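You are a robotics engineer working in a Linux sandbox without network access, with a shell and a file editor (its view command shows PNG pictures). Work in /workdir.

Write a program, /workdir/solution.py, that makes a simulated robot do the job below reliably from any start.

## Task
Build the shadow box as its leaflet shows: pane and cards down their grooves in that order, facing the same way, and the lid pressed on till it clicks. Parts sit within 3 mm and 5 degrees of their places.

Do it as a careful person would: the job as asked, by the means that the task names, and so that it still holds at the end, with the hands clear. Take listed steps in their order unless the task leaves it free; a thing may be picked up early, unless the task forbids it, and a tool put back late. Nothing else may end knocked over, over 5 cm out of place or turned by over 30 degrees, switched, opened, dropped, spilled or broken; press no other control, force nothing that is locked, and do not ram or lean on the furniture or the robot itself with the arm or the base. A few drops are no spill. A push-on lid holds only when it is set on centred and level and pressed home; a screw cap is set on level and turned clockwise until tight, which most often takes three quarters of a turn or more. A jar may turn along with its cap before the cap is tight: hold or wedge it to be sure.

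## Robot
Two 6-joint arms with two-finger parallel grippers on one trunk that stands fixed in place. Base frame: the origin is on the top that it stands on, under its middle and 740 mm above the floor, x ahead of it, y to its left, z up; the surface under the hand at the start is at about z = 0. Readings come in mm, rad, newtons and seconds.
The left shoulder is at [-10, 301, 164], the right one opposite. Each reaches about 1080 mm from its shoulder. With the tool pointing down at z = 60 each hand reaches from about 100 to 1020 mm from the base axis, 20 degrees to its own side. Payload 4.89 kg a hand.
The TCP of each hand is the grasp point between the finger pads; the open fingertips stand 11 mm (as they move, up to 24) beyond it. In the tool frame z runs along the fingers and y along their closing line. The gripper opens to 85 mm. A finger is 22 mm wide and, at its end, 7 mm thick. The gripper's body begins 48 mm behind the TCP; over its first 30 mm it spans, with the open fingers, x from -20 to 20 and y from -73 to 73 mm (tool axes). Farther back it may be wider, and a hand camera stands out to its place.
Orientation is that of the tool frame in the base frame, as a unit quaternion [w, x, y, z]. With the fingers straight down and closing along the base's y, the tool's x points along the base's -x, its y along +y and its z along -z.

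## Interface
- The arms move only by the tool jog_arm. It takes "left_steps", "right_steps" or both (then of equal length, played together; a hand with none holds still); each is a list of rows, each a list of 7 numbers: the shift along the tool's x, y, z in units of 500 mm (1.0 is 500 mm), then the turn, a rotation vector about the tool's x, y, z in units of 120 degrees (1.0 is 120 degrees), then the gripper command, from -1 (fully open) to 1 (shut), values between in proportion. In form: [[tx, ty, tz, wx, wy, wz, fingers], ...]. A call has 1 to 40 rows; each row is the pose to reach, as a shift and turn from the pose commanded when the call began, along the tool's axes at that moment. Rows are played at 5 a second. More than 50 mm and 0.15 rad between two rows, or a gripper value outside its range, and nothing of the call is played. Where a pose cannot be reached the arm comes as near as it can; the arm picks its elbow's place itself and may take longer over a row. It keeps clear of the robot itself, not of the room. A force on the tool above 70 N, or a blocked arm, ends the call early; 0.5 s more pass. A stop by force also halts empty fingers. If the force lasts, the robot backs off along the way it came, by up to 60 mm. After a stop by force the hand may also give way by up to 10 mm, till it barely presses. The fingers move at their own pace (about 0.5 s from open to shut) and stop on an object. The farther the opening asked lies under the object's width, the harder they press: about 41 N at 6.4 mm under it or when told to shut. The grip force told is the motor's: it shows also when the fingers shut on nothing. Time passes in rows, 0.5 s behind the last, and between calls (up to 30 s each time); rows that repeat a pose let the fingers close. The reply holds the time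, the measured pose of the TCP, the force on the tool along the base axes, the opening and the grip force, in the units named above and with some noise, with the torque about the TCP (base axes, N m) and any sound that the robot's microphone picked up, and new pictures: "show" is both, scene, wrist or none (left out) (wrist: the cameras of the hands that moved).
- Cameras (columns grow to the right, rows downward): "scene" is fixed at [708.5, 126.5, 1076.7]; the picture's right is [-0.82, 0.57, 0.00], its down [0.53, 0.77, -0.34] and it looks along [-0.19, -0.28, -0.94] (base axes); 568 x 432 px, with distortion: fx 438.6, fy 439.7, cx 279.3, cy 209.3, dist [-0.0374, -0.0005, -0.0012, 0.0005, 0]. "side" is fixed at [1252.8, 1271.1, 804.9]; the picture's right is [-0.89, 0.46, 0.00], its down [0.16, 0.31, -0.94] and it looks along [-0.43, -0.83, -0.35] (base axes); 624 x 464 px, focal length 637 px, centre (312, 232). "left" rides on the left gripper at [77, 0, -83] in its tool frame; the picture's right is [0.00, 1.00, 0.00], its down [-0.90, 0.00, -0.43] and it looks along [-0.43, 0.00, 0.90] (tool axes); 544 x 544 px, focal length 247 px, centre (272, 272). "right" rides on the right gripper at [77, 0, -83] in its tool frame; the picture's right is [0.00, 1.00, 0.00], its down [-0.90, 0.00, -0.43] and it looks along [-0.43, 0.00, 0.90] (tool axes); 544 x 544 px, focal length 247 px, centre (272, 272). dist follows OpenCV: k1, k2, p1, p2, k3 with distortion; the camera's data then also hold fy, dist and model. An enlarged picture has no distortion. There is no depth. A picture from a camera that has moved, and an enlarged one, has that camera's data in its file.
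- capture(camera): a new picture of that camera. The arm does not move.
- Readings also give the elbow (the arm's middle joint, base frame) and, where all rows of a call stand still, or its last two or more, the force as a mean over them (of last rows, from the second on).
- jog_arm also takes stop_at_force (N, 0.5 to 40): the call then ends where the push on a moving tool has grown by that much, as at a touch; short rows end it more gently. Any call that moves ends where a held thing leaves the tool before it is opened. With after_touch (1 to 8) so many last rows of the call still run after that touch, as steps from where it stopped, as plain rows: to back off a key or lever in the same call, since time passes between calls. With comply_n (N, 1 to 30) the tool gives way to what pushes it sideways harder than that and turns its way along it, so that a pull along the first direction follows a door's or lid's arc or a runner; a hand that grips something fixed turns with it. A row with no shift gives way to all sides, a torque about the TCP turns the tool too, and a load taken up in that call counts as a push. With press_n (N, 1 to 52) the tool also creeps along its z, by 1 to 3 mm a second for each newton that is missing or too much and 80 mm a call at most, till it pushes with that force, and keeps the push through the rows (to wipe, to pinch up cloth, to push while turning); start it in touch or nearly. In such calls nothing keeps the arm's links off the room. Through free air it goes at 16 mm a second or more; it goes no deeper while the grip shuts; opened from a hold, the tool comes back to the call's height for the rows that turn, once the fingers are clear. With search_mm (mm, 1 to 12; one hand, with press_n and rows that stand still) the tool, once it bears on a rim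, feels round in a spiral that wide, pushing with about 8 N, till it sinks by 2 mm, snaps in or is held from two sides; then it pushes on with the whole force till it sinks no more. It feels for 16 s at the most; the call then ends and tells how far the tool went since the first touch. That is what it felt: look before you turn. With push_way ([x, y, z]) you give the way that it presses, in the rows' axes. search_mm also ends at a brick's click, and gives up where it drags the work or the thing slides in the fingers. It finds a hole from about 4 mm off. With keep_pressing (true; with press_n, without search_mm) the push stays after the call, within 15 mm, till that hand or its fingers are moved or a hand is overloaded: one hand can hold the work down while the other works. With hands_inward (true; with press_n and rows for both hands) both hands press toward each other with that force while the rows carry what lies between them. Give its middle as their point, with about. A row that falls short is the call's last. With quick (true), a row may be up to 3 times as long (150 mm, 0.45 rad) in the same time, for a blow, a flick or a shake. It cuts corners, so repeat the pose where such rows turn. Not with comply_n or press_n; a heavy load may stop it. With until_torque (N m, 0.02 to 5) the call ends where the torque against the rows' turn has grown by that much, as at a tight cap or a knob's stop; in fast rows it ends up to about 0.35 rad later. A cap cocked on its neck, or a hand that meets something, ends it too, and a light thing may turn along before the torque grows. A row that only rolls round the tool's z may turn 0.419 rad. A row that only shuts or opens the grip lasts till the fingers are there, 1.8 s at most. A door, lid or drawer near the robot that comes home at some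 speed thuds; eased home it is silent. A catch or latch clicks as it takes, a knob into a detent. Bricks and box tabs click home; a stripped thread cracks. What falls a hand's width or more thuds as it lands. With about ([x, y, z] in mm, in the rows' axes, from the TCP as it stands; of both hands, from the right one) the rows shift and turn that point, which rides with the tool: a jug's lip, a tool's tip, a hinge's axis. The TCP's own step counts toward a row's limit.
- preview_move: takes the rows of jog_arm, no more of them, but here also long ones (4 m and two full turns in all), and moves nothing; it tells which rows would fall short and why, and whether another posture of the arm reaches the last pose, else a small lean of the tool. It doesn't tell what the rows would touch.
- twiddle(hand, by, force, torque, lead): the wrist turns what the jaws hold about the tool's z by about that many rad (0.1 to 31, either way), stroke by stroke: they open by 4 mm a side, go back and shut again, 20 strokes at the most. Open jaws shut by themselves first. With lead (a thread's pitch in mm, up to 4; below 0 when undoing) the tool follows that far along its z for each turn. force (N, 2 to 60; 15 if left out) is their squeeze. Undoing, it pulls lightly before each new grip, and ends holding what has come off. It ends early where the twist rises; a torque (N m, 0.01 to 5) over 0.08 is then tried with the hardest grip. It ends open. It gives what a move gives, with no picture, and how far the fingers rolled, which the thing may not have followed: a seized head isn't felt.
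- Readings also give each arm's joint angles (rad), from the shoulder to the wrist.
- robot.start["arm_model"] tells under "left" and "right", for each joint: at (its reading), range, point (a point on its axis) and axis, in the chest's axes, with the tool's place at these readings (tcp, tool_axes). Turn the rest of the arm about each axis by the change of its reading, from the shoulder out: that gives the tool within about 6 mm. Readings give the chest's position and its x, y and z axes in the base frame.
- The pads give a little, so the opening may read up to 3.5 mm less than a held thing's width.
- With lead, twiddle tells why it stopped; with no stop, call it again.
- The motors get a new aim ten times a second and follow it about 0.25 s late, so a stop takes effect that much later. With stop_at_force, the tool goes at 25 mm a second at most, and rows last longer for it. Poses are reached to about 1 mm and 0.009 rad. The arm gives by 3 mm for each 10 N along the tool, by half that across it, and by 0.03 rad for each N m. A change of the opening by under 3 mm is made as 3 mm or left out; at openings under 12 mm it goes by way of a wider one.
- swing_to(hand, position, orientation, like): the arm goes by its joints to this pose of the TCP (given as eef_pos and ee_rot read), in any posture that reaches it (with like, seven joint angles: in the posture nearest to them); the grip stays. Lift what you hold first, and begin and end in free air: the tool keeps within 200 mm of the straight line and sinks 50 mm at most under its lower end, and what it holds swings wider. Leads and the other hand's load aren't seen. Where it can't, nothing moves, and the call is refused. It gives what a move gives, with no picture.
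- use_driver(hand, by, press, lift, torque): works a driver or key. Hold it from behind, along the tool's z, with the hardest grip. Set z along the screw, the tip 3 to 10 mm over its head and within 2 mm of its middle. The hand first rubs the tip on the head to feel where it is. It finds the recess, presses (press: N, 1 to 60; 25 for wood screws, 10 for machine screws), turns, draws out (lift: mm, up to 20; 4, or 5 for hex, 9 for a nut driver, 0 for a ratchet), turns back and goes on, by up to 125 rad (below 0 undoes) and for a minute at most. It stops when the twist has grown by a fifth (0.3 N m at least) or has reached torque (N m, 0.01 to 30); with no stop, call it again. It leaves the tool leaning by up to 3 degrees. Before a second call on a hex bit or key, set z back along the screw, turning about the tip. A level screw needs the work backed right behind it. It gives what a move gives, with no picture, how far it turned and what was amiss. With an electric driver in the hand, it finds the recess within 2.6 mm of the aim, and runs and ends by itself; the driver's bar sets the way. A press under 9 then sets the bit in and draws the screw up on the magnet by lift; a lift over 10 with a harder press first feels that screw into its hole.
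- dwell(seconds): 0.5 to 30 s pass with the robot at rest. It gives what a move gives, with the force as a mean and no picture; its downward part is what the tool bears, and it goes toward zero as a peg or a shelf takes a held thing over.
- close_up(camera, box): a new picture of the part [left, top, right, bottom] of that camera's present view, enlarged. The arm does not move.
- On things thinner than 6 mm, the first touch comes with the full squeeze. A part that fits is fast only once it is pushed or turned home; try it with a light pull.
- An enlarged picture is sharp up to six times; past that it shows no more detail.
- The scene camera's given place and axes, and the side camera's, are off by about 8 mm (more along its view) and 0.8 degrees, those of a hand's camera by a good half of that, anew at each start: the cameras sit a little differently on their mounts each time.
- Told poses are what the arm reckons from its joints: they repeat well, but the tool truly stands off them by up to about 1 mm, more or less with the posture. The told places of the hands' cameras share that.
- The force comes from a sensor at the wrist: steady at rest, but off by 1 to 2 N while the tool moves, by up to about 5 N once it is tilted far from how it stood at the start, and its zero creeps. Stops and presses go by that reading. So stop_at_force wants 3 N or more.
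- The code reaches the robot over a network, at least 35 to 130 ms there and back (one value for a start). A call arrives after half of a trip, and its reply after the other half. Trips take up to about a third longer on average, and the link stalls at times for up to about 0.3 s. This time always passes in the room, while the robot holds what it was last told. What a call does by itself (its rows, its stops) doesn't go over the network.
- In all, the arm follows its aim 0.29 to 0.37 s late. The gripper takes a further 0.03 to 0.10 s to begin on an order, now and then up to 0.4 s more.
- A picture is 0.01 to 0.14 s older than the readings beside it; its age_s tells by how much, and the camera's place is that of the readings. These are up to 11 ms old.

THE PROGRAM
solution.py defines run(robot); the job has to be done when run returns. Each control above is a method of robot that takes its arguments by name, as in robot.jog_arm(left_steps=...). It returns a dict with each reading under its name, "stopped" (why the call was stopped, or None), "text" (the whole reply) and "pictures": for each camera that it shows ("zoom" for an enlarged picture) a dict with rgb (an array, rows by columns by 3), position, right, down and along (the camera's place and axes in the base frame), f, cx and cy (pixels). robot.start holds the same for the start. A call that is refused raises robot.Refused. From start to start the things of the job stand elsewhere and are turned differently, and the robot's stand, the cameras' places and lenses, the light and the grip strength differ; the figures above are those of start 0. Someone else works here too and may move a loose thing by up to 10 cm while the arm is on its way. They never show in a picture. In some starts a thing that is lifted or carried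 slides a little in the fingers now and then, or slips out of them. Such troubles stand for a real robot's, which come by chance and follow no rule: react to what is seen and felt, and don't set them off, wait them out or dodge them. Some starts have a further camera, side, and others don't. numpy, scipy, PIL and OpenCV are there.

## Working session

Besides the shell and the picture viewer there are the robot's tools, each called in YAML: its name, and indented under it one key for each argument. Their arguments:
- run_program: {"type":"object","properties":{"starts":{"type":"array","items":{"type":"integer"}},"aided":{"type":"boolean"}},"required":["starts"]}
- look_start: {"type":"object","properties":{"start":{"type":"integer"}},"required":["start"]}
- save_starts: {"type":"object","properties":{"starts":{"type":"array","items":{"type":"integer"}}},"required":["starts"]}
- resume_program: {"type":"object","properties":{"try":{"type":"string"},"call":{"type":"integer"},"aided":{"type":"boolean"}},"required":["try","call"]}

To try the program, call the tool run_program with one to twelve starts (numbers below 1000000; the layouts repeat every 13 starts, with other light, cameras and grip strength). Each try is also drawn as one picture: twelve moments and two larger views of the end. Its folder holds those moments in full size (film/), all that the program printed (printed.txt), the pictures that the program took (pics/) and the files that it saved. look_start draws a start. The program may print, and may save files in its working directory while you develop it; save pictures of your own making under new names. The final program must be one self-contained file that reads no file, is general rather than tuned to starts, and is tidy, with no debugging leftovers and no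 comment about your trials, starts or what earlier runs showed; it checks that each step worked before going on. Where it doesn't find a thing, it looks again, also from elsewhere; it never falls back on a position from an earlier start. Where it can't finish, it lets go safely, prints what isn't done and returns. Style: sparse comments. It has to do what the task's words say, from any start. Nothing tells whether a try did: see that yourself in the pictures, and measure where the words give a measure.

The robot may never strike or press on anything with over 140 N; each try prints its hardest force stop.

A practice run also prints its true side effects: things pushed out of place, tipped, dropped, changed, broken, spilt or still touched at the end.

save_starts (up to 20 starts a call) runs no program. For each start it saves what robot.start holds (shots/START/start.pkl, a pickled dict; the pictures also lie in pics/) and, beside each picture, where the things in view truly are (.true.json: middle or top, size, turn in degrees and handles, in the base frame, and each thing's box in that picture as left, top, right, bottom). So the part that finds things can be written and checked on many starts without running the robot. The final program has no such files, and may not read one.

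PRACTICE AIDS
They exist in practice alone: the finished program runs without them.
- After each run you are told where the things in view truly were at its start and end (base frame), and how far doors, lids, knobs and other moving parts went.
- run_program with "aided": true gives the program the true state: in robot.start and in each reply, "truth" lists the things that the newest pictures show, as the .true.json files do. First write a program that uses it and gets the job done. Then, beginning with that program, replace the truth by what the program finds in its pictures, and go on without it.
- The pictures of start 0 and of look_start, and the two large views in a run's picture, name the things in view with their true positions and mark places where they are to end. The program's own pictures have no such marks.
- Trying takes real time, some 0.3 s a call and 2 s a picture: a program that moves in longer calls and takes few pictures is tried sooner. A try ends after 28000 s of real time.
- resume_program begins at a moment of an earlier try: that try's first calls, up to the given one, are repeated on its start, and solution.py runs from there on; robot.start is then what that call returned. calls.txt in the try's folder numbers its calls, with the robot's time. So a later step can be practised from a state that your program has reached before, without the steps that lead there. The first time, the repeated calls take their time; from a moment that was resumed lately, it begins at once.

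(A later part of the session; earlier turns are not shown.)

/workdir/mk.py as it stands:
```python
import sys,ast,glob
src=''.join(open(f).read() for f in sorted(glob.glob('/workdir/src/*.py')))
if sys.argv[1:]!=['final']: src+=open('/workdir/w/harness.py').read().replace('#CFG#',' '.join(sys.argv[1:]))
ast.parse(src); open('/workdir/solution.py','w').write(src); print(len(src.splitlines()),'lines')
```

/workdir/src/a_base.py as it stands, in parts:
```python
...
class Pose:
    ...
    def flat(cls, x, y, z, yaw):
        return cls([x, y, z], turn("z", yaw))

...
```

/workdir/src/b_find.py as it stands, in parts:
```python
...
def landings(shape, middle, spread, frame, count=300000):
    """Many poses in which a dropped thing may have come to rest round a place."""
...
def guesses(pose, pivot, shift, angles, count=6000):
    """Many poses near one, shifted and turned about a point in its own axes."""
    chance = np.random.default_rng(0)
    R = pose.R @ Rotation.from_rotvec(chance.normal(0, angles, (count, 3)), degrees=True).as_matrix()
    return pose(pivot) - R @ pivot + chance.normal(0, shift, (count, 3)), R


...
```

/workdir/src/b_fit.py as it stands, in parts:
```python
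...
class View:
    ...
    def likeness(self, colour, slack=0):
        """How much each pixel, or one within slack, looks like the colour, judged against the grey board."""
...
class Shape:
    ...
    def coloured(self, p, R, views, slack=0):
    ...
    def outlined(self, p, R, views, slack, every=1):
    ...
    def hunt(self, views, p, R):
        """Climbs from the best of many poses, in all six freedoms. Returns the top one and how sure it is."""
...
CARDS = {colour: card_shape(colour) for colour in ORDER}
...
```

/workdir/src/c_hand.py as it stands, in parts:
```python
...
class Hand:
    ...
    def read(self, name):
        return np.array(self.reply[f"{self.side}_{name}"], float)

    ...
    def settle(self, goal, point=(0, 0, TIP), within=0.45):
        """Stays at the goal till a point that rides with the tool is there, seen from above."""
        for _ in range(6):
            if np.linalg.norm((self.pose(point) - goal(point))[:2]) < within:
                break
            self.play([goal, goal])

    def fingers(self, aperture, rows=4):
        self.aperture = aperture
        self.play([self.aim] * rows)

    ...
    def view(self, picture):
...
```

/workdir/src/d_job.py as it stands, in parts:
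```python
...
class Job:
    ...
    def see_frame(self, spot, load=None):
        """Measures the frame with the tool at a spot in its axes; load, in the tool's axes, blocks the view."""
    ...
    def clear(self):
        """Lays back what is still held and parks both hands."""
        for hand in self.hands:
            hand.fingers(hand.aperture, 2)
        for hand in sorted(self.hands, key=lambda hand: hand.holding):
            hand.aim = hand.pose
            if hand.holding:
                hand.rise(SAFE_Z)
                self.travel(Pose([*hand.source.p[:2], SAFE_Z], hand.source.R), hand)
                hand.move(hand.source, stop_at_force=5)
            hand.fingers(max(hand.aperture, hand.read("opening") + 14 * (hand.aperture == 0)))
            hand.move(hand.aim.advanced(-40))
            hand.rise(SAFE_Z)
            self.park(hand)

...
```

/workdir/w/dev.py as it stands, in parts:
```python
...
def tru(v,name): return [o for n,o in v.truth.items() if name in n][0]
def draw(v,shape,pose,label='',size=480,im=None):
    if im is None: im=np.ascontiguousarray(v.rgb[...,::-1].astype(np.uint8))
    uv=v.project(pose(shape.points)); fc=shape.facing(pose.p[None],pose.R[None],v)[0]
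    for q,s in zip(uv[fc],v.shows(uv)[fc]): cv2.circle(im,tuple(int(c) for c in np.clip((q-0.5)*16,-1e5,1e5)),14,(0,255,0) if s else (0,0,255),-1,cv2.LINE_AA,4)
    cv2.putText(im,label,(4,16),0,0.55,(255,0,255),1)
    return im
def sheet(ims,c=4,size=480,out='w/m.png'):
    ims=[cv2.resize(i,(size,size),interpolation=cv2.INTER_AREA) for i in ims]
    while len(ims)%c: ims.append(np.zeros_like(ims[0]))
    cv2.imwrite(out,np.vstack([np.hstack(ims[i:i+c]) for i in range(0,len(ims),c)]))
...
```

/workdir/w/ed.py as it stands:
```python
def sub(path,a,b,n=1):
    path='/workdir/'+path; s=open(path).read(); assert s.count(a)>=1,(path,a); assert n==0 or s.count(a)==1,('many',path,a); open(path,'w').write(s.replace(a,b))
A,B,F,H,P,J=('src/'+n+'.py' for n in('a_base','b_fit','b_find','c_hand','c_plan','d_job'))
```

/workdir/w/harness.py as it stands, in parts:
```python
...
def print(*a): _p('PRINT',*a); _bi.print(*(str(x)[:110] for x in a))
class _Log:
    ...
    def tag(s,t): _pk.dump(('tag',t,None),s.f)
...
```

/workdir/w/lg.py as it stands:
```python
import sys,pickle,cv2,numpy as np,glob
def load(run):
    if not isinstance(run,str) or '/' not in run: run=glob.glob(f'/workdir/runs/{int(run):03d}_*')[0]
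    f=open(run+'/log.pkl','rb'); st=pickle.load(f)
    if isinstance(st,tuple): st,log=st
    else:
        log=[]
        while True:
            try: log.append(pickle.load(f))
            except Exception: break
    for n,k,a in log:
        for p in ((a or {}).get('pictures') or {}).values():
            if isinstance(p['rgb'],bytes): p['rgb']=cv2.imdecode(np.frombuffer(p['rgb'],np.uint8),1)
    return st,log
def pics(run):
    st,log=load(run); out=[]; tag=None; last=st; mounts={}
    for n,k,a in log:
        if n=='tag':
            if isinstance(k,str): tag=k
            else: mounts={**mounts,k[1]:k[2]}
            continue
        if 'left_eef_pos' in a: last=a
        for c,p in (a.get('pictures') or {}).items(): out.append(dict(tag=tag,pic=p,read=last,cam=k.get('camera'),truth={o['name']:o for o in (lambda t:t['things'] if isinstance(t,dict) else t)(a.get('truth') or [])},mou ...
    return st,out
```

```bash
cd /workdir && python3 - <<'E'
import sys; sys.path.insert(0,'/workdir/w')
from ed import *
sub(J,"""hand.fingers(max(hand.aperture, hand.read("opening") + 14 * (hand.aperture == 0)))""","""hand.fingers(hand.aperture or min(hand.read("opening") + 14, 85))""")
E
cat runs/012_start127/log.txt | cut -c1-190
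python3 mk.py "CFG.update(fast=True,drops={0:int(_rng.integers(7,14)),1:int(_rng.integers(7,14))},last=1)"
```

```text
  5 locate box frame [445.7 106.  127. ] 0.1 sure 0.80 err [ 0.7  6.  -3. ] 0.1 tilt 0
   [moved] 7 shadow box frame [445.0, 100.0, 70.0] [382.0, 132.0, 70.0] 90.0 0
  mount [-24.4  -2.7  24. ] [-1.   3.5  7.6] [412.9 136.8 112.1] -7.66 0.32
  19 locate box frame [371.7 127.9 129.5] -0.3 sure 0.76 err [-10.3  -4.1  -0.5] -0.3 tilt 0
  mount [0.4 1.1 8.6] [-0.9  0.4  0.2] [382.5 131.3 129. ] -0.23 0.94
  mount [-4.3  2.4 -1.4] [ 0.1 -0.1 -0.1] [382.4 132.1 130.9] -0.08 0.91
  42 locate yellow [ 352.  -111.5  109.2] 0.8 sure 0.79 err [ 0.4 -0.5  0.2] -0.2 tilt 2
  42 locate pink [373.5 329.5 108.4] 0.7 sure 0.62 err [-0.6  0.5 -0.6] -0.3 tilt 0
  42 locate teal [ 429.1 -110.4  109.2] 0.8 sure 0.61 err [0.1 0.6 0.2] -0.2 tilt 0
  42 locate blue [ 590.1 -108.9  111. ] 0.8 sure 0.50 err [1.3 0.1 2. ] -0.2 tilt 0
  42 locate purple [476.3 330.2 108.4] 0.9 sure 0.55 err [-1.2  0.2 -0.5] -0.1 tilt 2
  42 locate black [ 512.4 -109.2  108.6] 0.6 sure 0.52 err [-0.1  0.8 -0.3] -0.4 tilt 2
  42 locate pane [576.2 331.8 109. ] 0.6 sure 0.55 err [-1.5  0.7  0. ] -0.4 tilt 2
  42 locate box lid [586.3 111.8  21. ] 0.8 sure 0.79 err [-0.7  0.8 -0.5] -0.2 tilt 0
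== yellow 42 341 MB
  drop at row 8
  chose left 90 [-0.  -4.2 -3.4] room 88
  44 pick_card yellow [ 353.2 -111.5  109.8] 0.8 sure 0.83 err [ 1.7 -0.5  0.8] -0.2 tilt 2
  47 grip left off [-0.6  0.5 -0. ] tilt 0 tip [ -0.1   0.3 -26.6] tool z [-0.0, 0.17, -0.98] grip 34.6 1.9
   [stop] 49 let go by the harness [350.5, -115.5, 257.6] [-0.3, -0.5, 0.4] [0.06, -0.06, -0.03]
PRINT yellow: the left arm did not get through: let go by the harness
  end [ -34. -245.  -11.] 91.0 1
PRINT Not done: yellow, pink, teal, blue, purple, black, pane, lid. Stopped because -1.0047058823529413 is not a number from -1 to 1.
PRINT The hands could not be parked: -1.0047058823529413 is not a number from -1 to 1.
END 56 341 MB
1372 lines
```

run_program:
  starts: [125,126,127,128]
  aided: true

```text
start 125: the program ran to its end; ended at 1807 s after 598 calls; force stops 0; side effects: none; picture: runs/013_start125/film.png
truly, at the start (base frame, mm): shadow box frame middle [445.0, 50.0, 70.0], turned 90.0 degrees; white rimmed pane middle [585.0, 287.0, 59.0], turned 90.0 degrees; black scenery card middle [515.0, -153.0, 59.0], turned 90.0 degrees; purple scenery card middle [485.0, 287.0, 59.0], turned 90.0 degrees; blue scenery card middle [594.0, -153.0, 59.0], turned 90.0 degrees; teal scenery card middle [434.0, -153.0, 59.0], turned 90.0 degrees; pink scenery card middle [384.0, 287.0, 59.0], turned 90.0 degrees; yellow scenery card middle [355.0, -153.0, 59.0], turned 90.0 degrees; shadow box lid middle [591.0, 23.0, 26.0], turned 87.0 degrees
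truly, at the end (base frame, mm): shadow box frame middle [445.0, 50.0, 70.0], turned 90.0 degrees; white rimmed pane middle [585.0, 287.0, 59.0], turned 90.0 degrees; black scenery card middle [515.0, -153.0, 59.0], turned 90.0 degrees; purple scenery card middle [485.0, 287.0, 59.0], turned 90.0 degrees; blue scenery card middle [594.0, -153.0, 59.0], turned 90.0 degrees; teal scenery card middle [434.0, -153.0, 59.0], turned 90.0 degrees; pink scenery card middle [384.0, 287.0, 59.0], turned 90.0 degrees; yellow scenery card middle [325.0, -141.0, 21.0], turned 69.0 degrees; shadow box lid middle [591.0, 23.0, 26.0], turned 87.0 degrees
yellow: the left arm did not get through: let go by the harness
yellow: it was not found
yellow: it was not found
yellow: it was not found
yellow: it was not found
yellow: it was not found
Not done: yellow, pink, teal, blue, purple, black, pane, lid. Stopped because the yellow piece could not be fi

start 126: the program ran to its end; ended at 369 s after 136 calls; force stops 0; side effects: none; picture: runs/013_start126/film.png
truly, at the start (base frame, mm): shadow box frame middle [445.0, 0.0, 70.0], turned 90.0 degrees; white rimmed pane middle [577.0, 206.0, 59.0], turned 90.0 degrees; black scenery card middle [510.0, -234.0, 59.0], turned 90.0 degrees; purple scenery card middle [477.0, 205.0, 59.0], turned 90.0 degrees; blue scenery card middle [589.0, -234.0, 59.0], turned 90.0 degrees; teal scenery card middle [429.0, -235.0, 59.0], turned 90.0 degrees; pink scenery card middle [376.0, 205.0, 59.0], turned 90.0 degrees; yellow scenery card middle [350.0, -236.0, 59.0], turned 90.0 degrees; shadow box lid middle [587.0, -14.0, 26.0], turned 90.0 degrees; shadow box board middle [477.0, -15.0, 13.0], turned 90.0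 degrees; shadow box leaflet middle [173.0, -39.0, 133.0], turned 88.0 degrees
truly, at the end (base frame, mm): shadow box frame middle [446.0, 0.0, 70.0], turned 90.0 degrees; white rimmed pane middle [577.0, 206.0, 59.0], turned 90.0 degrees; black scenery card middle [510.0, -234.0, 59.0], turned 90.0 degrees; purple scenery card middle [477.0, 205.0, 59.0], turned 90.0 degrees; blue scenery card middle [589.0, -234.0, 59.0], turned 90.0 degrees; teal scenery card middle [429.0, -235.0, 59.0], turned 90.0 degrees; pink scenery card middle [428.0, -1.0, 73.0], turned 90.0 degrees; yellow scenery card middle [419.0, 0.0, 73.0], turned 90.0 degrees; shadow box lid middle [587.0, -14.0, 26.0], turned 90.0 degrees; shadow box board middle [477.0, -15.0, 13.0], turned 90.0 degrees; shadow box leaflet middle [173.0, -39.0, 133.0], turned 88.0 degrees
yellow: the right arm did not get through: let go by the harness
pink: the right arm did not get through: let go by the harness

start 127: the program ran to its end; ended at 1827 s after 662 calls; force stops 0; side effects: none; picture: runs/013_start127/film.png
truly, at the start (base frame, mm): shadow box frame middle [445.0, 100.0, 70.0], turned 90.0 degrees; white rimmed pane middle [576.0, 331.0, 59.0], turned 91.0 degrees; black scenery card middle [511.0, -110.0, 59.0], turned 91.0 degrees; purple scenery card middle [476.0, 330.0, 59.0], turned 91.0 degrees; blue scenery card middle [589.0, -109.0, 59.0], turned 91.0 degrees; teal scenery card middle [429.0, -111.0, 59.0], turned 91.0 degrees; pink scenery card middle [374.0, 329.0, 59.0], turned 91.0 degrees; yellow scenery card middle [350.0, -111.0, 59.0], turned 91.0 degrees; shadow box lid middle [587.0, 111.0, 26.0], turned 91.0 degrees
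truly, at the end (base frame, mm): shadow box frame middle [445.0, 100.0, 70.0], turned 90.0 degrees; white rimmed pane middle [576.0, 331.0, 59.0], turned 91.0 degrees; black scenery card middle [510.0, -110.0, 59.0], turned 91.0 degrees; purple scenery card middle [476.0, 330.0, 59.0], turned 91.0 degrees; blue scenery card middle [589.0, -109.0, 59.0], turned 91.0 degrees; teal scenery card middle [429.0, -111.0, 59.0], turned 91.0 degrees; pink scenery card middle [321.0, 325.0, 15.0], turned 90.0 degrees; yellow scenery card middle [418.0, 101.0, 73.0], turned 90.0 degrees; shadow box lid middle [587.0, 111.0, 26.0], turned 91.0 degrees
yellow: the left arm did not get through: let go by the harness
pink: the right arm did not get through: let go by the harness
pink: the fingers can't get at it where it lies
pink: it was not found
pink: the fingers can't get at it where it lies
pink: the fingers can't get at it where it lies
pink: the fingers shut on nothing
Not done: pink, teal, blue, purple, black, pane, lid. Stopped because the pink piece could not be fitted.

start 128: the program ran to its end; ended at 628 s after 226 calls; force stops 0; side effects: none; picture: runs/013_start128/film.png
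truly, at the start (base frame, mm): shadow box frame middle [445.0, 50.0, 70.0], turned 90.0 degrees; white rimmed pane middle [577.0, 280.0, 59.0], turned 90.0 degrees; black scenery card middle [506.0, -160.0, 59.0], turned 90.0 degrees; purple scenery card middle [478.0, 280.0, 59.0], turned 90.0 degrees; blue scenery card middle [584.0, -161.0, 59.0], turned 90.0 degrees; teal scenery card middle [424.0, -160.0, 59.0], turned 90.0 degrees; pink scenery card middle [376.0, 280.0, 59.0], turned 90.0 degrees; yellow scenery card middle [346.0, -160.0, 59.0], turned 90.0 degrees; shadow box lid middle [589.0, 92.0, 26.0], turned 98.0 degrees; shadow box leaflet middle [189.0, -56.0, 133.0], turned 90.0 degrees
truly, at the end (base frame, mm): shadow box frame middle [445.0, 50.0, 70.0], turned 90.0 degrees; white rimmed pane middle [578.0, 280.0, 59.0], turned 90.0 degrees; black scenery card middle [506.0, -160.0, 59.0], turned 90.0 degrees; purple scenery card middle [478.0, 280.0, 59.0], turned 90.0 degrees; blue scenery card middle [585.0, -161.0, 59.0], turned 90.0 degrees; teal scenery card middle [427.0, -160.0, 59.0], turned 90.0 degrees; pink scenery card middle [427.0, 50.0, 73.0], turned 90.0 degrees; yellow scenery card middle [419.0, 50.0, 73.0], turned 90.0 degrees; shadow box lid middle [589.0, 92.0, 26.0], turned 98.0 degrees; shadow box board middle [475.0, 60.0, 13.0], turned 90.0 degrees; shadow box leaflet middle [189.0, -56.0, 133.0], turned 90.0 degrees
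yellow: the left arm did not get through: let go by the harness
pink: the right arm did not get through: stopped in row 8 (right hand): the held thing left the tool; the comm
pink: the left arm did not get through: let go by the harness
```

```bash
cd /workdir; cat > w/lt.sh <<'E'
#!/bin/bash
# log without the preparation
for r in "$@"; do echo "#### $r"; sed -n '/^==/,$p' runs/$r/log.txt | grep -v 'chose\|see_frame.*sure 0.[6-9]' | cut -c1-175 | head -${N:-60}; done
E
chmod +x w/lt.sh; N=22 w/lt.sh 013_start125; w/lt.sh 013_start126 013_start127 013_start128
```

```text
#### 013_start125
== yellow 29 346 MB
  drop at row 10
  31 pick_card yellow [ 357.3 -153.2  109.3] 0.1 sure 0.84 err [ 0.8 -0.2  0.3] 0.1 tilt 2
  34 grip left off [-0.8  0.2  0. ] tilt 0 tip [ -0.2   0.1 -27. ] tool z [-0.0, 0.17, -0.99] grip 36.0 1.9
   [stop] 37 let go by the harness [374.9, -95.3, 262.3] [0.0, -0.6, 0.0] [0.07, -0.01, -0.01]
PRINT yellow: the left arm did not get through: let go by the harness
  strip 0.0
  56 hunt yellow [526.4  48.1  89.7] -2.2 sure 0.08 err [218.2 168.1  26.6] 18.8 tilt 105
  63 hunt yellow [515.3   2.6 122.9] -5.4 sure 0.05 err [208.3 165.7  60.8] 15.6 tilt 105
  71 hunt yellow [ 370.1 -159.4   33.6] 0.1 sure 0.52 err [ 0.5  0.4 -0.1] 21.1 tilt 105
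  78 hunt yellow [ 368.6 -160.3   16. ] 27.2 sure 0.03 err [ -2.5  -0.7 -10.4] 48.2 tilt 105
  85 hunt yellow [ 370.  -159.7   33.4] -0.8 sure 0.52 err [ 0.4 -0.  -0.2] 20.2 tilt 105
  92 hunt yellow [ 368.9 -157.6   28.1] 11.1 sure 0.02 err [-1.8  1.3 -2.6] 32.1 tilt 105
  100 hunt yellow [323.1 -85.4  97.9] 6.1 sure 0.06 err [-17.8  57.2  29.5] 27.1 tilt 105
  108 hunt yellow [519.6  51.2 117.1] -2.6 sure 0.11 err [206.6 232.5  69.2] 18.4 tilt 105
  115 hunt yellow [ 371.2 -224.4   64.7] -17.7 sure 0.21 err [ 61.6 -35.8  44. ] 3.3 tilt 105
  122 hunt yellow [ 356.5 -209.1   46. ] -18.8 sure 0.03 err [ 48.9 -21.5  30.6] 2.2 tilt 105
  130 hunt yellow [381.  -89.5 107.7] -4.2 sure 0.30 err [35.7 10.9 65.7] 16.8 tilt 105
  137 hunt yellow [349.7 -68.   58.3] -18.5 sure 0.03 err [ 7.3 26.2 35.5] 2.5 tilt 105
  144 hunt yellow [511.3  39.1 113.8] -2.8 sure 0.36 err [207.4 175.9  47.7] 18.2 tilt 105
  151 hunt yellow [513.6  12.3 121.8] -2.5 sure 0.01 err [207.5 159.6  54.9] 18.5 tilt 105
PRINT yellow: it was not found
#### 013_start126
== yellow 28 346 MB
  drop at row 9
  30 pick_card yellow [ 352.3 -235.2  108.7] 0.7 sure 0.83 err [ 1.   0.8 -0.3] 0.7 tilt 2
  33 grip right off [-1.  -0.8 -0. ] tilt 0 tip [ -0.2  -0.2 -26.5] tool z [-0.0, -0.17, -0.98] grip 37.9 1.9
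   [stop] 35 let go by the harness [349.3, -231.2, 257.9] [-0.4, -0.2, 0.2] [0.02, -0.03, 0.0]
PRINT yellow: the right arm did not get through: let go by the harness
  strip 0.0
  54 hunt yellow [ 342.9 -207.3  116.4] 1.3 sure 0.60 err [ 0.3  0.3 -0.1] 1.3 tilt 8
  61 hunt yellow [ 342.9 -207.4  116.2] 1.3 sure 0.81 err [ 0.3  0.2 -0.2] 1.3 tilt 8
  lies n [1.0, 0.02, 0.07] up [-0.07, 0.13, 0.99] corners [125. 107.   8.  26.]
  67 grip right off [-0.3 -0.2  1.2] tilt 8 tip [  0.1  -0.  -27. ] tool z [0.06, 0.05, -1.0] grip 37.8 1.9
  77 slide right off [-0.2  0.2  1. ] tilt 0 tip [  0.1  -0.  -27. ] tool z [0.01, 0.17, -0.99] grip 38.3 1.9
  strip 0.62
  end [-27.   0.   3.] 90.0 0
== pink 86 395 MB
  drop at row 7
  88 pick_card pink [376.  205.3 108.6] 0.7 sure 0.79 err [ 0.1  0.3 -0.4] 0.7 tilt 0
  91 grip right off [-0.2 -0.3  0. ] tilt 0 tip [  0.   -0.2 -27. ] tool z [-0.0, 0.17, -0.98] grip 37.3 1.6
   [stop] 93 let go by the harness [376.4, 200.6, 257.2] [0.0, 0.7, -0.7] [-0.11, -0.02, 0.0]
PRINT pink: the right arm did not get through: let go by the harness
  strip 0.0
  112 hunt pink [378.9 186.3 108.7] 0.5 sure 0.53 err [ 0.6  1.2 -0.3] 0.5 tilt 1
  119 hunt pink [378.8 186.3 109.1] 0.5 sure 0.64 err [0.5 1.4 0.1] 0.5 tilt 1
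  lies n [1.0, 0.01, -0.03] up [0.03, -0.0, 1.0] corners [109. 109.   9.   9.]
  123 grip left off [-0.5 -1.4 -0.1] tilt 2 tip [  0.    0.1 -27.1] tool z [-0.03, 0.17, -0.98] grip 37.8 1.6
  127 slide left off [ 0.  -1.5 -0.3] tilt 0 tip [  0.    0.1 -27.1] tool z [-0.0, 0.17, -0.99] grip 38.2 1.6
  strip 0.8
  end [-18.  -1.   3.] 90.0 0
END 136 395 MB
#### 013_start127
== yellow 29 337 MB
  drop at row 10
  31 pick_card yellow [ 352.9 -110.9  109.5] 0.7 sure 0.82 err [1.3 0.  0.6] -0.3 tilt 2
  34 grip left off [-1.2 -0.  -0. ] tilt 0 tip [ -0.2  -0.3 -26.2] tool z [0.0, 0.17, -0.99] grip 34.1 1.9
   [stop] 37 let go by the harness [371.2, -49.6, 262.4] [-0.1, -1.4, 1.4] [0.16, -0.03, -0.02]
PRINT yellow: the left arm did not get through: let go by the harness
  strip 0.0
  56 hunt yellow [ 349.7 -133.5  110.2] 0.7 sure 0.40 err [ 0.7 -0.5  1.2] -0.3 tilt 0
  63 hunt yellow [ 349.4 -133.2  109.7] 0.5 sure 0.54 err [ 0.2 -0.5  0.7] -0.5 tilt 0
  lies n [1.0, 0.01, -0.0] up [0.0, 0.01, 1.0] corners [110. 109.   9.  10.]
  68 grip right off [-0.2  0.5 -0.7] tilt 0 tip [  0.   -0.5 -27.3] tool z [-0.01, 0.17, -0.99] grip 34.5 1.9
  78 slide right off [-0.1  0.1 -0.4] tilt 0 tip [  0.   -0.5 -27.3] tool z [0.0, 0.17, -0.98] grip 34.0 1.9
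  strip 0.8
  end [-27.   1.   3.] 90.0 0
== pink 87 378 MB
  drop at row 7
  89 pick_card pink [375.  329.  107.7] 0.5 sure 0.73 err [ 1.1 -0.  -1.3] -0.5 tilt 0
  98 grip right off [-1.3  0.   0. ] tilt 0 tip [ -0.4   0.3 -26.9] tool z [-0.0, 0.17, -0.98] grip 33.9 1.7
   [stop] 100 let go by the harness [374.9, 324.9, 257.6] [0.3, 1.9, -0.3] [-0.27, 0.03, 0.0]
PRINT pink: the right arm did not get through: let go by the harness
  strip 0.0
  118 hunt pink [370.  325.6  29.9] 7.2 sure 0.28 err [ 3.2  1.9 -5.2] 7.2 tilt 105
  124 hunt pink [369.6 325.9  28.1] 4.0 sure 0.26 err [ 3.3  1.7 -7.9] 4.0 tilt 105
  130 hunt pink [272.9 325.8   1.5] -177.7 sure 0.56 err [ 0.3  0.8 -0.9] 2.3 tilt 105
  136 hunt pink [279.1 327.6 -13.4] -175.8 sure 0.22 err [ 3.2  1.7 -6.8] 4.2 tilt 105
  143 hunt pink [369.6 326.   27.7] 0.5 sure 0.43 err [ 0.3  1.  -0.3] 0.5 tilt 105
  149 hunt pink [369.7 325.7  28.5] 4.0 sure 0.26 err [ 3.4  1.5 -7.7] 4.0 tilt 105
  156 hunt pink [255.2 168.8 127.8] 3.1 sure 0.20 err [ -67.6 -154.1   62.9] 3.1 tilt 105
  163 hunt pink [266.2 188.6  87.7] -3.9 sure 0.10 err [ -61.1 -139.4   23.2] -3.9 tilt 105
  171 hunt pink [ 607.4 -243.5  126.4] 24.5 sure 0.03 err [ 289.3 -528.7   81.4] 24.5 tilt 105
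  179 hunt pink [294.6 118.7 113.9] -2.0 sure 0.31 err [ -50.8 -209.1   55.4] -2.0 tilt 105
  186 hunt pink [268.1 102.8  94.5] 1.6 sure 0.07 err [ -60.4 -218.8   30.2] 1.6 tilt 105
  193 hunt pink [737.4  65.9  20.2] -113.4 sure 0.30 err [ 418.5 -307.7   -6.3] 66.6 tilt 105
  197 hunt pink [730.8  98.2  34.7] -83.2 sure 0.33 err [ 415.3 -271.    -2.9] -83.2 tilt 105
  205 hunt pink [668.3 -97.8   0.9] -168.8 sure 0.21 err [ 395.7 -422.5   -1.8] 11.2 tilt 105
  212 hunt pink [670.9 -50.3  -0.2] -152.4 sure 0.08 err [ 399.3 -376.2   -7.6] 27.6 tilt 105
  220 hunt pink [739.2 327.5   3.5] 150.9 sure 0.27 err [418.2  52.5 -12.5] -29.1 tilt 105
  222 hunt pink [741.6 278.1  -2. ] -144.0 sure 0.57 err [419.4   2.9 -12.3] 36.0 tilt 105
  lies n [-0.13, -0.1, 0.99] up [-0.03, 1.0, 0.09] corners [ -3.  16.   6. -12.]
PRINT pink: the fingers can't get at it where it lies
  strip 0.0
  239 hunt pink [272.9 326.2   1.9] -179.4 sure 0.53 err [ 0.2  1.3 -0.4] 0.6 tilt 105
  245 hunt pink [279.1 327.7 -13.7] -176.0 sure 0.21 err [ 3.3  1.8 -7.4] 4.0 tilt 105
  251 hunt pink [370.  325.7  30.9] 4.9 sure 0.29 err [ 3.2  1.5 -4.2] 4.9 tilt 105
  257 hunt pink [369.7 326.   27.9] 3.9 sure 0.28 err [ 3.3  1.7 -8.1] 3.9 tilt 105
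  264 hunt pink [ 600.4 -108.9  102. ] 0.7 sure 0.31 err [ 311.  -453.6   53.6] 0.7 tilt 105
  270 hunt pink [620.  -87.5  94.7] 6.6 sure 0.10 err [ 340.9 -418.    53. ] 6.6 tilt 105
  277 hunt pink [605.5 -37.9  98.2] 0.6 sure 0.23 err [ 297.8 -409.7   71.6] 0.6 tilt 105
  283 hunt pink [630.7 -32.3  89.6] 0.4 sure 0.06 err [ 309.6 -407.3   75.7] 0.4 tilt 105
  291 hunt pink [579.4 -83.8 109. ] -5.1 sure 0.11 err [ 294.4 -409.5   59.3] -5.1 tilt 105
  299 hunt pink [369.7 326.2  28.4] 1.6 sure 0.17 err [ 3.4  1.3 -7.7] 1.6 tilt 105
  306 hunt pink [737.2  65.8  20.2] -116.8 sure 0.32 err [ 418.2 -307.8   -6.3] 63.2 tilt 105
  310 hunt pink [730.1  98.8  36.1] -82.7 sure 0.33 err [ 414.7 -270.5   -1.4] -82.7 tilt 105
  318 hunt pink [ 736.8 -123.2   15.5] -5.2 sure 0.22 err [ 415.4 -498.2    1.3] -5.2 tilt 105
  325 hunt pink [ 762.1 -172.5   47.6] 106.9 sure 0.10 err [ 437.1 -544.8   16.8] -73.1 tilt 105
  333 hunt pink [739.2 327.2   4.4] -38.5 sure 0.32 err [418.4  52.2 -12.3] -38.5 tilt 105
  335 hunt pink [740.6 348.9   0.2] -11.9 sure 0.33 err [419.9  73.9 -16. ] -11.9 tilt 105
PRINT pink: it was not found
  strip 0.0
  352 hunt pink [369.8 326.3  27.8] 0.6 sure 0.56 err [ 0.6  1.2 -0.3] 0.6 tilt 105
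#### 013_start128
== yellow 29 339 MB
  drop at row 11
  31 pick_card yellow [ 347.6 -159.5  109. ] -0.2 sure 0.83 err [0.2 0.5 0. ] -0.2 tilt 2
  40 grip left off [-0.1 -0.5 -0. ] tilt 0 tip [  0.2   0.3 -27.2] tool z [-0.01, -0.17, -0.98] grip 29.8 2.0
   [moved] 43 teal scenery card [424.0, -160.0, 59.0] [427.0, -160.0, 59.0] 90.0 3
   [stop] 43 let go by the harness [381.6, -50.2, 264.4] [0.3, 0.5, 1.2] [-0.02, 0.04, -0.01]
PRINT yellow: the left arm did not get through: let go by the harness
  strip 0.0
  62 hunt yellow [ 420.9 -121.1   61.6] -1.0 sure 0.21 err [ 52.9 -20.1  36.6] -5.0 tilt 90
  69 hunt yellow [ 418.2 -110.8   47. ] 1.4 sure 0.21 err [52.2 -9.7 18.8] -2.6 tilt 90
  76 hunt yellow [ 409.4 -102.1   76.7] 4.5 sure 0.25 err [46.5 -0.9 48.8] 0.5 tilt 90
  83 hunt yellow [ 418.4 -113.8   79.3] 3.9 sure 0.27 err [ 54.4 -12.5  48.2] -0.1 tilt 90
  91 hunt yellow [392.8 -75.9 104.2] 2.5 sure 0.22 err [27.6 25.1 79.4] -1.5 tilt 90
  98 hunt yellow [416.  -97.8  69.3] 4.4 sure 0.16 err [53.6  4.7 54.2] 0.4 tilt 90
  105 hunt yellow [ 317.4 -154.7   25.9] 94.2 sure 0.56 err [ 0.3  0.  -0.1] -89.8 tilt 90
  112 hunt yellow [ 317.3 -154.4   25.8] -96.6 sure 0.43 err [ 0.1  0.3 -0.2] 79.4 tilt 90
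  lies n [-0.0, -0.0, -1.0] up [1.0, 0.07, -0.0] corners [27. 27. 27. 27.]
  shut 117 left [326.9 -80.1  42.9] [-0.14, -0.71, -0.69] F [-1.   0.   4.2] open 10.0
  119 scooped left off [-0.1 -0.7 -1.6] tilt 80 tip [  0.   60.3 -87.6] tool z [-0.13, -0.7, -0.71] grip 29.7 2.0
  124 hunt yellow [480.6 -28.9 310.8] 0.3 sure 0.70 err [ 0.6  0.2 -0.2] 0.3 tilt 33
  shut 127 right [480.6 -30.4 305.3] [-0.0, 0.68, -0.73] F [ 0.9 -2.3  1.6] open 2.0
  127 grip right off [-0.6 -0.2  0.2] tilt 33 tip [ -0.   -0.  -27.5] tool z [-0.0, 0.68, -0.73] grip 29.0 2.0
  133 slide right off [-0.9  0.5  0. ] tilt 0 tip [ -0.   -0.  -27.5] tool z [0.0, 0.18, -0.98] grip 29.5 2.0
  strip 0.67
  end [-26.   0.   3.] 90.0 0
== pink 142 447 MB
  drop at row 11
  144 pick_card pink [376.8 280.8 109. ] -0.0 sure 0.82 err [1.  0.8 0. ] -0.0 tilt 0
  147 grip right off [-1.1 -0.8 -0. ] tilt 0 tip [ -0.3  -0.1 -26.7] tool z [0.0, 0.17, -0.99] grip 29.1 1.5
   [stop] 148 stopped in row 8 (right hand): the held thing left the tool; the commanded pose is now the [376.8, 276.7, 243.4] [0.5, -0.4, 0.6] [0.04, 0.07, 0.03]
PRINT pink: the right arm did not get through: stopped in row 8 (right hand): the held thing left the tool; the commanded pose is now the measured one
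  strip 0.0
  167 hunt pink [382.5 278.8 105.5] -0.2 sure 0.39 err [ 0.8  0.4 -3.3] -0.2 tilt 3
  174 hunt pink [380.9 278.1 109.4] -0.2 sure 0.81 err [0.4 0.1 0.4] -0.2 tilt 3
  lies n [1.0, -0.0, -0.05] up [0.05, -0.0, 1.0] corners [109. 109.  10.  10.]
  181 grip left off [-0.4 -0.1 -0.4] tilt 3 tip [ -0.1  -0.2 -26.8] tool z [-0.05, 0.17, -0.98] grip 28.8 1.5
   [stop] 183 let go by the harness [380.4, 273.8, 162.4] [0.4, 1.7, 0.3] [-0.26, 0.05, 0.0]
PRINT pink: the left arm did not get through: let go by the harness
  strip 0.0
  202 hunt pink [380.1 278.  109.3] -0.2 sure 0.63 err [ 0.2 -0.   0.4] -0.2 tilt 2
  209 hunt pink [380.2 278.3 108.9] -0.2 sure 0.80 err [ 0.2  0.3 -0.1] -0.2 tilt 2
  lies n [1.0, -0.0, -0.04] up [0.04, -0.0, 1.0] corners [109. 109.   9.   9.]
  213 grip left off [-0.2 -0.3  0.1] tilt 2 tip [ -0.8  -0.6 -26.8] tool z [-0.04, 0.17, -0.98] grip 28.6 1.5
  217 slide left off [-1.1  0.   0.5] tilt 0 tip [ -0.8  -0.6 -26.8] tool z [-0.0, 0.17, -0.99] grip 28.7 1.5
  strip 0.81
  end [-18.   0.   3.] 90.0 0
END 226 447 MB
```

```bash
cd /workdir && cat >> w/dev.py <<'E'
def circles(run,limit=99):
    """lists of views, one per circle"""
    st,log=load('runs/'+run)
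    class R: start=st
    H={s:Hand(R,s) for s in('left','right')}; last=st; tag=''; mounts={}; cur=[]; c=0; prev=-9; out=0
    for n,k,a in log:
        if n=='tag':
            if isinstance(k,str): tag=k
            else: mounts[k[1]]=k[2]
            continue
        c+=1
        if 'left_eef_pos' in a: last=a
        for cam,p in (a.get('pictures') or {}).items():
            if not tag.startswith('circle'): continue
            h=H[k['camera']]; h.reply=last; h.mount=mounts[h.side]; v=h.view(p); v.call=c; v.name=tag.split()[-1]
            t=a.get('truth') or []; v.truth={o['name']:o for o in (t['things'] if isinstance(t,dict) else t)}
            if cur and (len(cur)==3 or abs(np.log(v.f/cur[-1].f))>0.38):
                yield cur; cur=[]; out+=1
                if out>=limit: return
            cur.append(v)
    if cur: yield cur
E
cat > w/t32.py <<'E'
from dev import *
ims=[]
for run,want in (('013_start125',(71,78)),('013_start127',(143,149))):
  for V in circles(run,8):
    if V[-1].call not in want: continue
    name=V[0].name; sh=CARDS[name]; t=tru(V[0],name); f=tru(V[0],'box frame'); F=Pose.flat(*f['centre'][:2],130,0)
    if V[-1].call==want[0]: P,s=sh.hunt(V,*landings(sh,np.array(t['centre']),60,F)); print('wide',P.p,s)
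    else:
        at=P.p[None],P.R[None],V
        print('narrow',sh.settle(V,P,(5,)*6)[1],sh.coloured(*at),[sh.outlined(*at,s) for s in (8,4,2,1,0.25)])
        Q,s=sh.hunt(V,*guesses(P,sh.spots.mean(0),6,6)); at=Q.p[None],Q.R[None],V; print(s,sh.coloured(*at),[sh.outlined(*at,s) for s in (8,4,2,1,0.25)])
        for v in V: ims.append(draw(v,sh,Q,im=draw(v,sh,P)))
        ims.append(cv2.cvtColor((V[0].likeness(name)*255).astype(np.uint8),cv2.COLOR_GRAY2BGR))
sheet(ims,4,420)
E
python3 w/t32.py
```

```text
Traceback (most recent call last):
  File "/workdir/w/t32.py", line 14, in <module>
    sheet(ims,4,420)
    ~~~~~^^^^^^^^^^^
  File "/workdir/w/dev.py", line 25, in sheet
    cv2.imwrite(out,np.vstack([np.hstack(ims[i:i+c]) for i in range(0,len(ims),c)]))
                    ~~~~~~~~~^^^^^^^^^^^^^^^^^^^^^^^^^^^^^^^^^^^^^^^^^^^^^^^^^^^^^^
ValueError: need at least one array to concatenate
```

View /workdir/w/m.png

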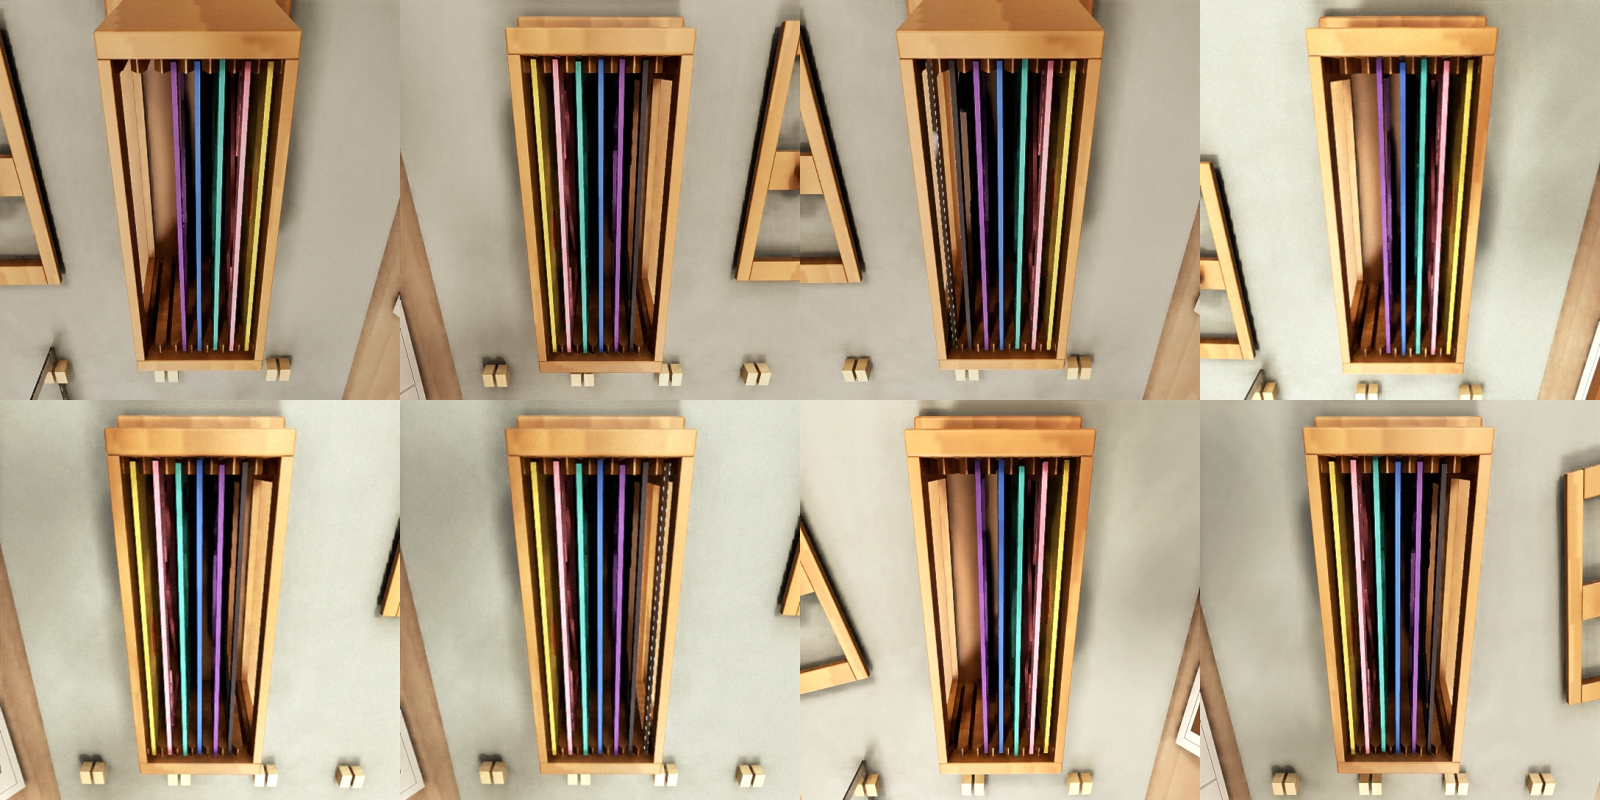

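```bash
cd /workdir && python3 - <<'E'
import sys; sys.path.insert(0,'/workdir/w')
from ed import *
sub('w/dev.py',"""            if cur and (len(cur)==3 or abs(np.log(v.f/cur[-1].f))>0.38):
                yield cur; cur=[]; out+=1
                if out>=limit: return
            cur.append(v)
""","""            cur.append(v)
            if c in ends:
                yield cur; cur=[]; out+=1
                if out>=limit: return
""")
sub('w/dev.py',"cur=[]; c=0; prev=-9; out=0","cur=[]; c=0; out=0\n    ends={int(l.split()[0]) for l in open('runs/'+run+'/log.txt') if ' hunt ' in l}")
sub('w/t32.py',"circles(run,8)","circles(run,12)")
E
python3 w/t32.py
```

```text
wide [300.32 258.43  68.57] 0.138774534259479
narrow 0.08024227648730105 [0.31] [array([0.66]), array([0.54]), array([0.42]), array([0.3]), array([0.22])]
0.27792163340314346 [0.45] [array([0.78]), array([0.71]), array([0.61]), array([0.49]), array([0.43])]
```

View /workdir/w/m.png

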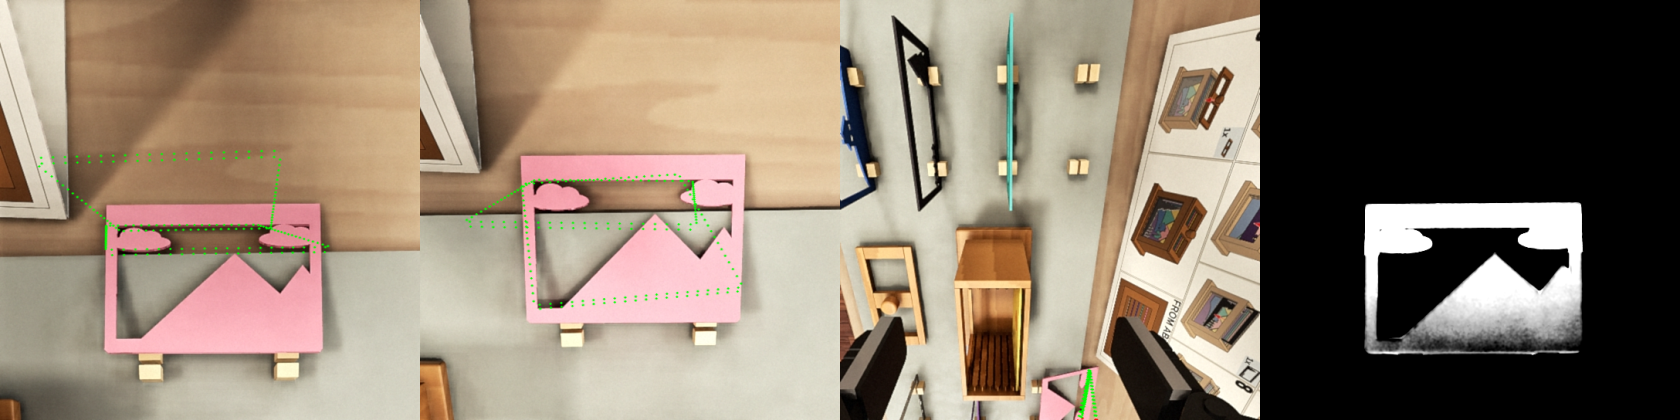

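```bash
cd /workdir && python3 - <<'E'
import sys; sys.path.insert(0,'/workdir/w')
from ed import *
sub('w/dev.py',"        c+=1\n        if 'left","        c+=1+(a.get('stopped')=='let go by the harness')\n        if 'left")
E
python3 w/t32.py
```

```text
wide [ 370.07 -159.41   33.63] 0.5159508960637783
narrow 0.1098277430368151 [0.01] [array([0.84]), array([0.83]), array([0.81]), array([0.79]), array([0.75])]
0.027094635188388255 [0.01] [array([0.79]), array([0.68]), array([0.56]), array([0.48]), array([0.4])]
wide [273.03 325.95   1.71] 0.4362321255998356
narrow 0.5153469330121434 [0.3] [array([0.87]), array([0.85]), array([0.83]), array([0.82]), array([0.78])]
0.21424745254289004 [0.29] [array([0.88]), array([0.81]), array([0.73]), array([0.64]), array([0.5])]
```

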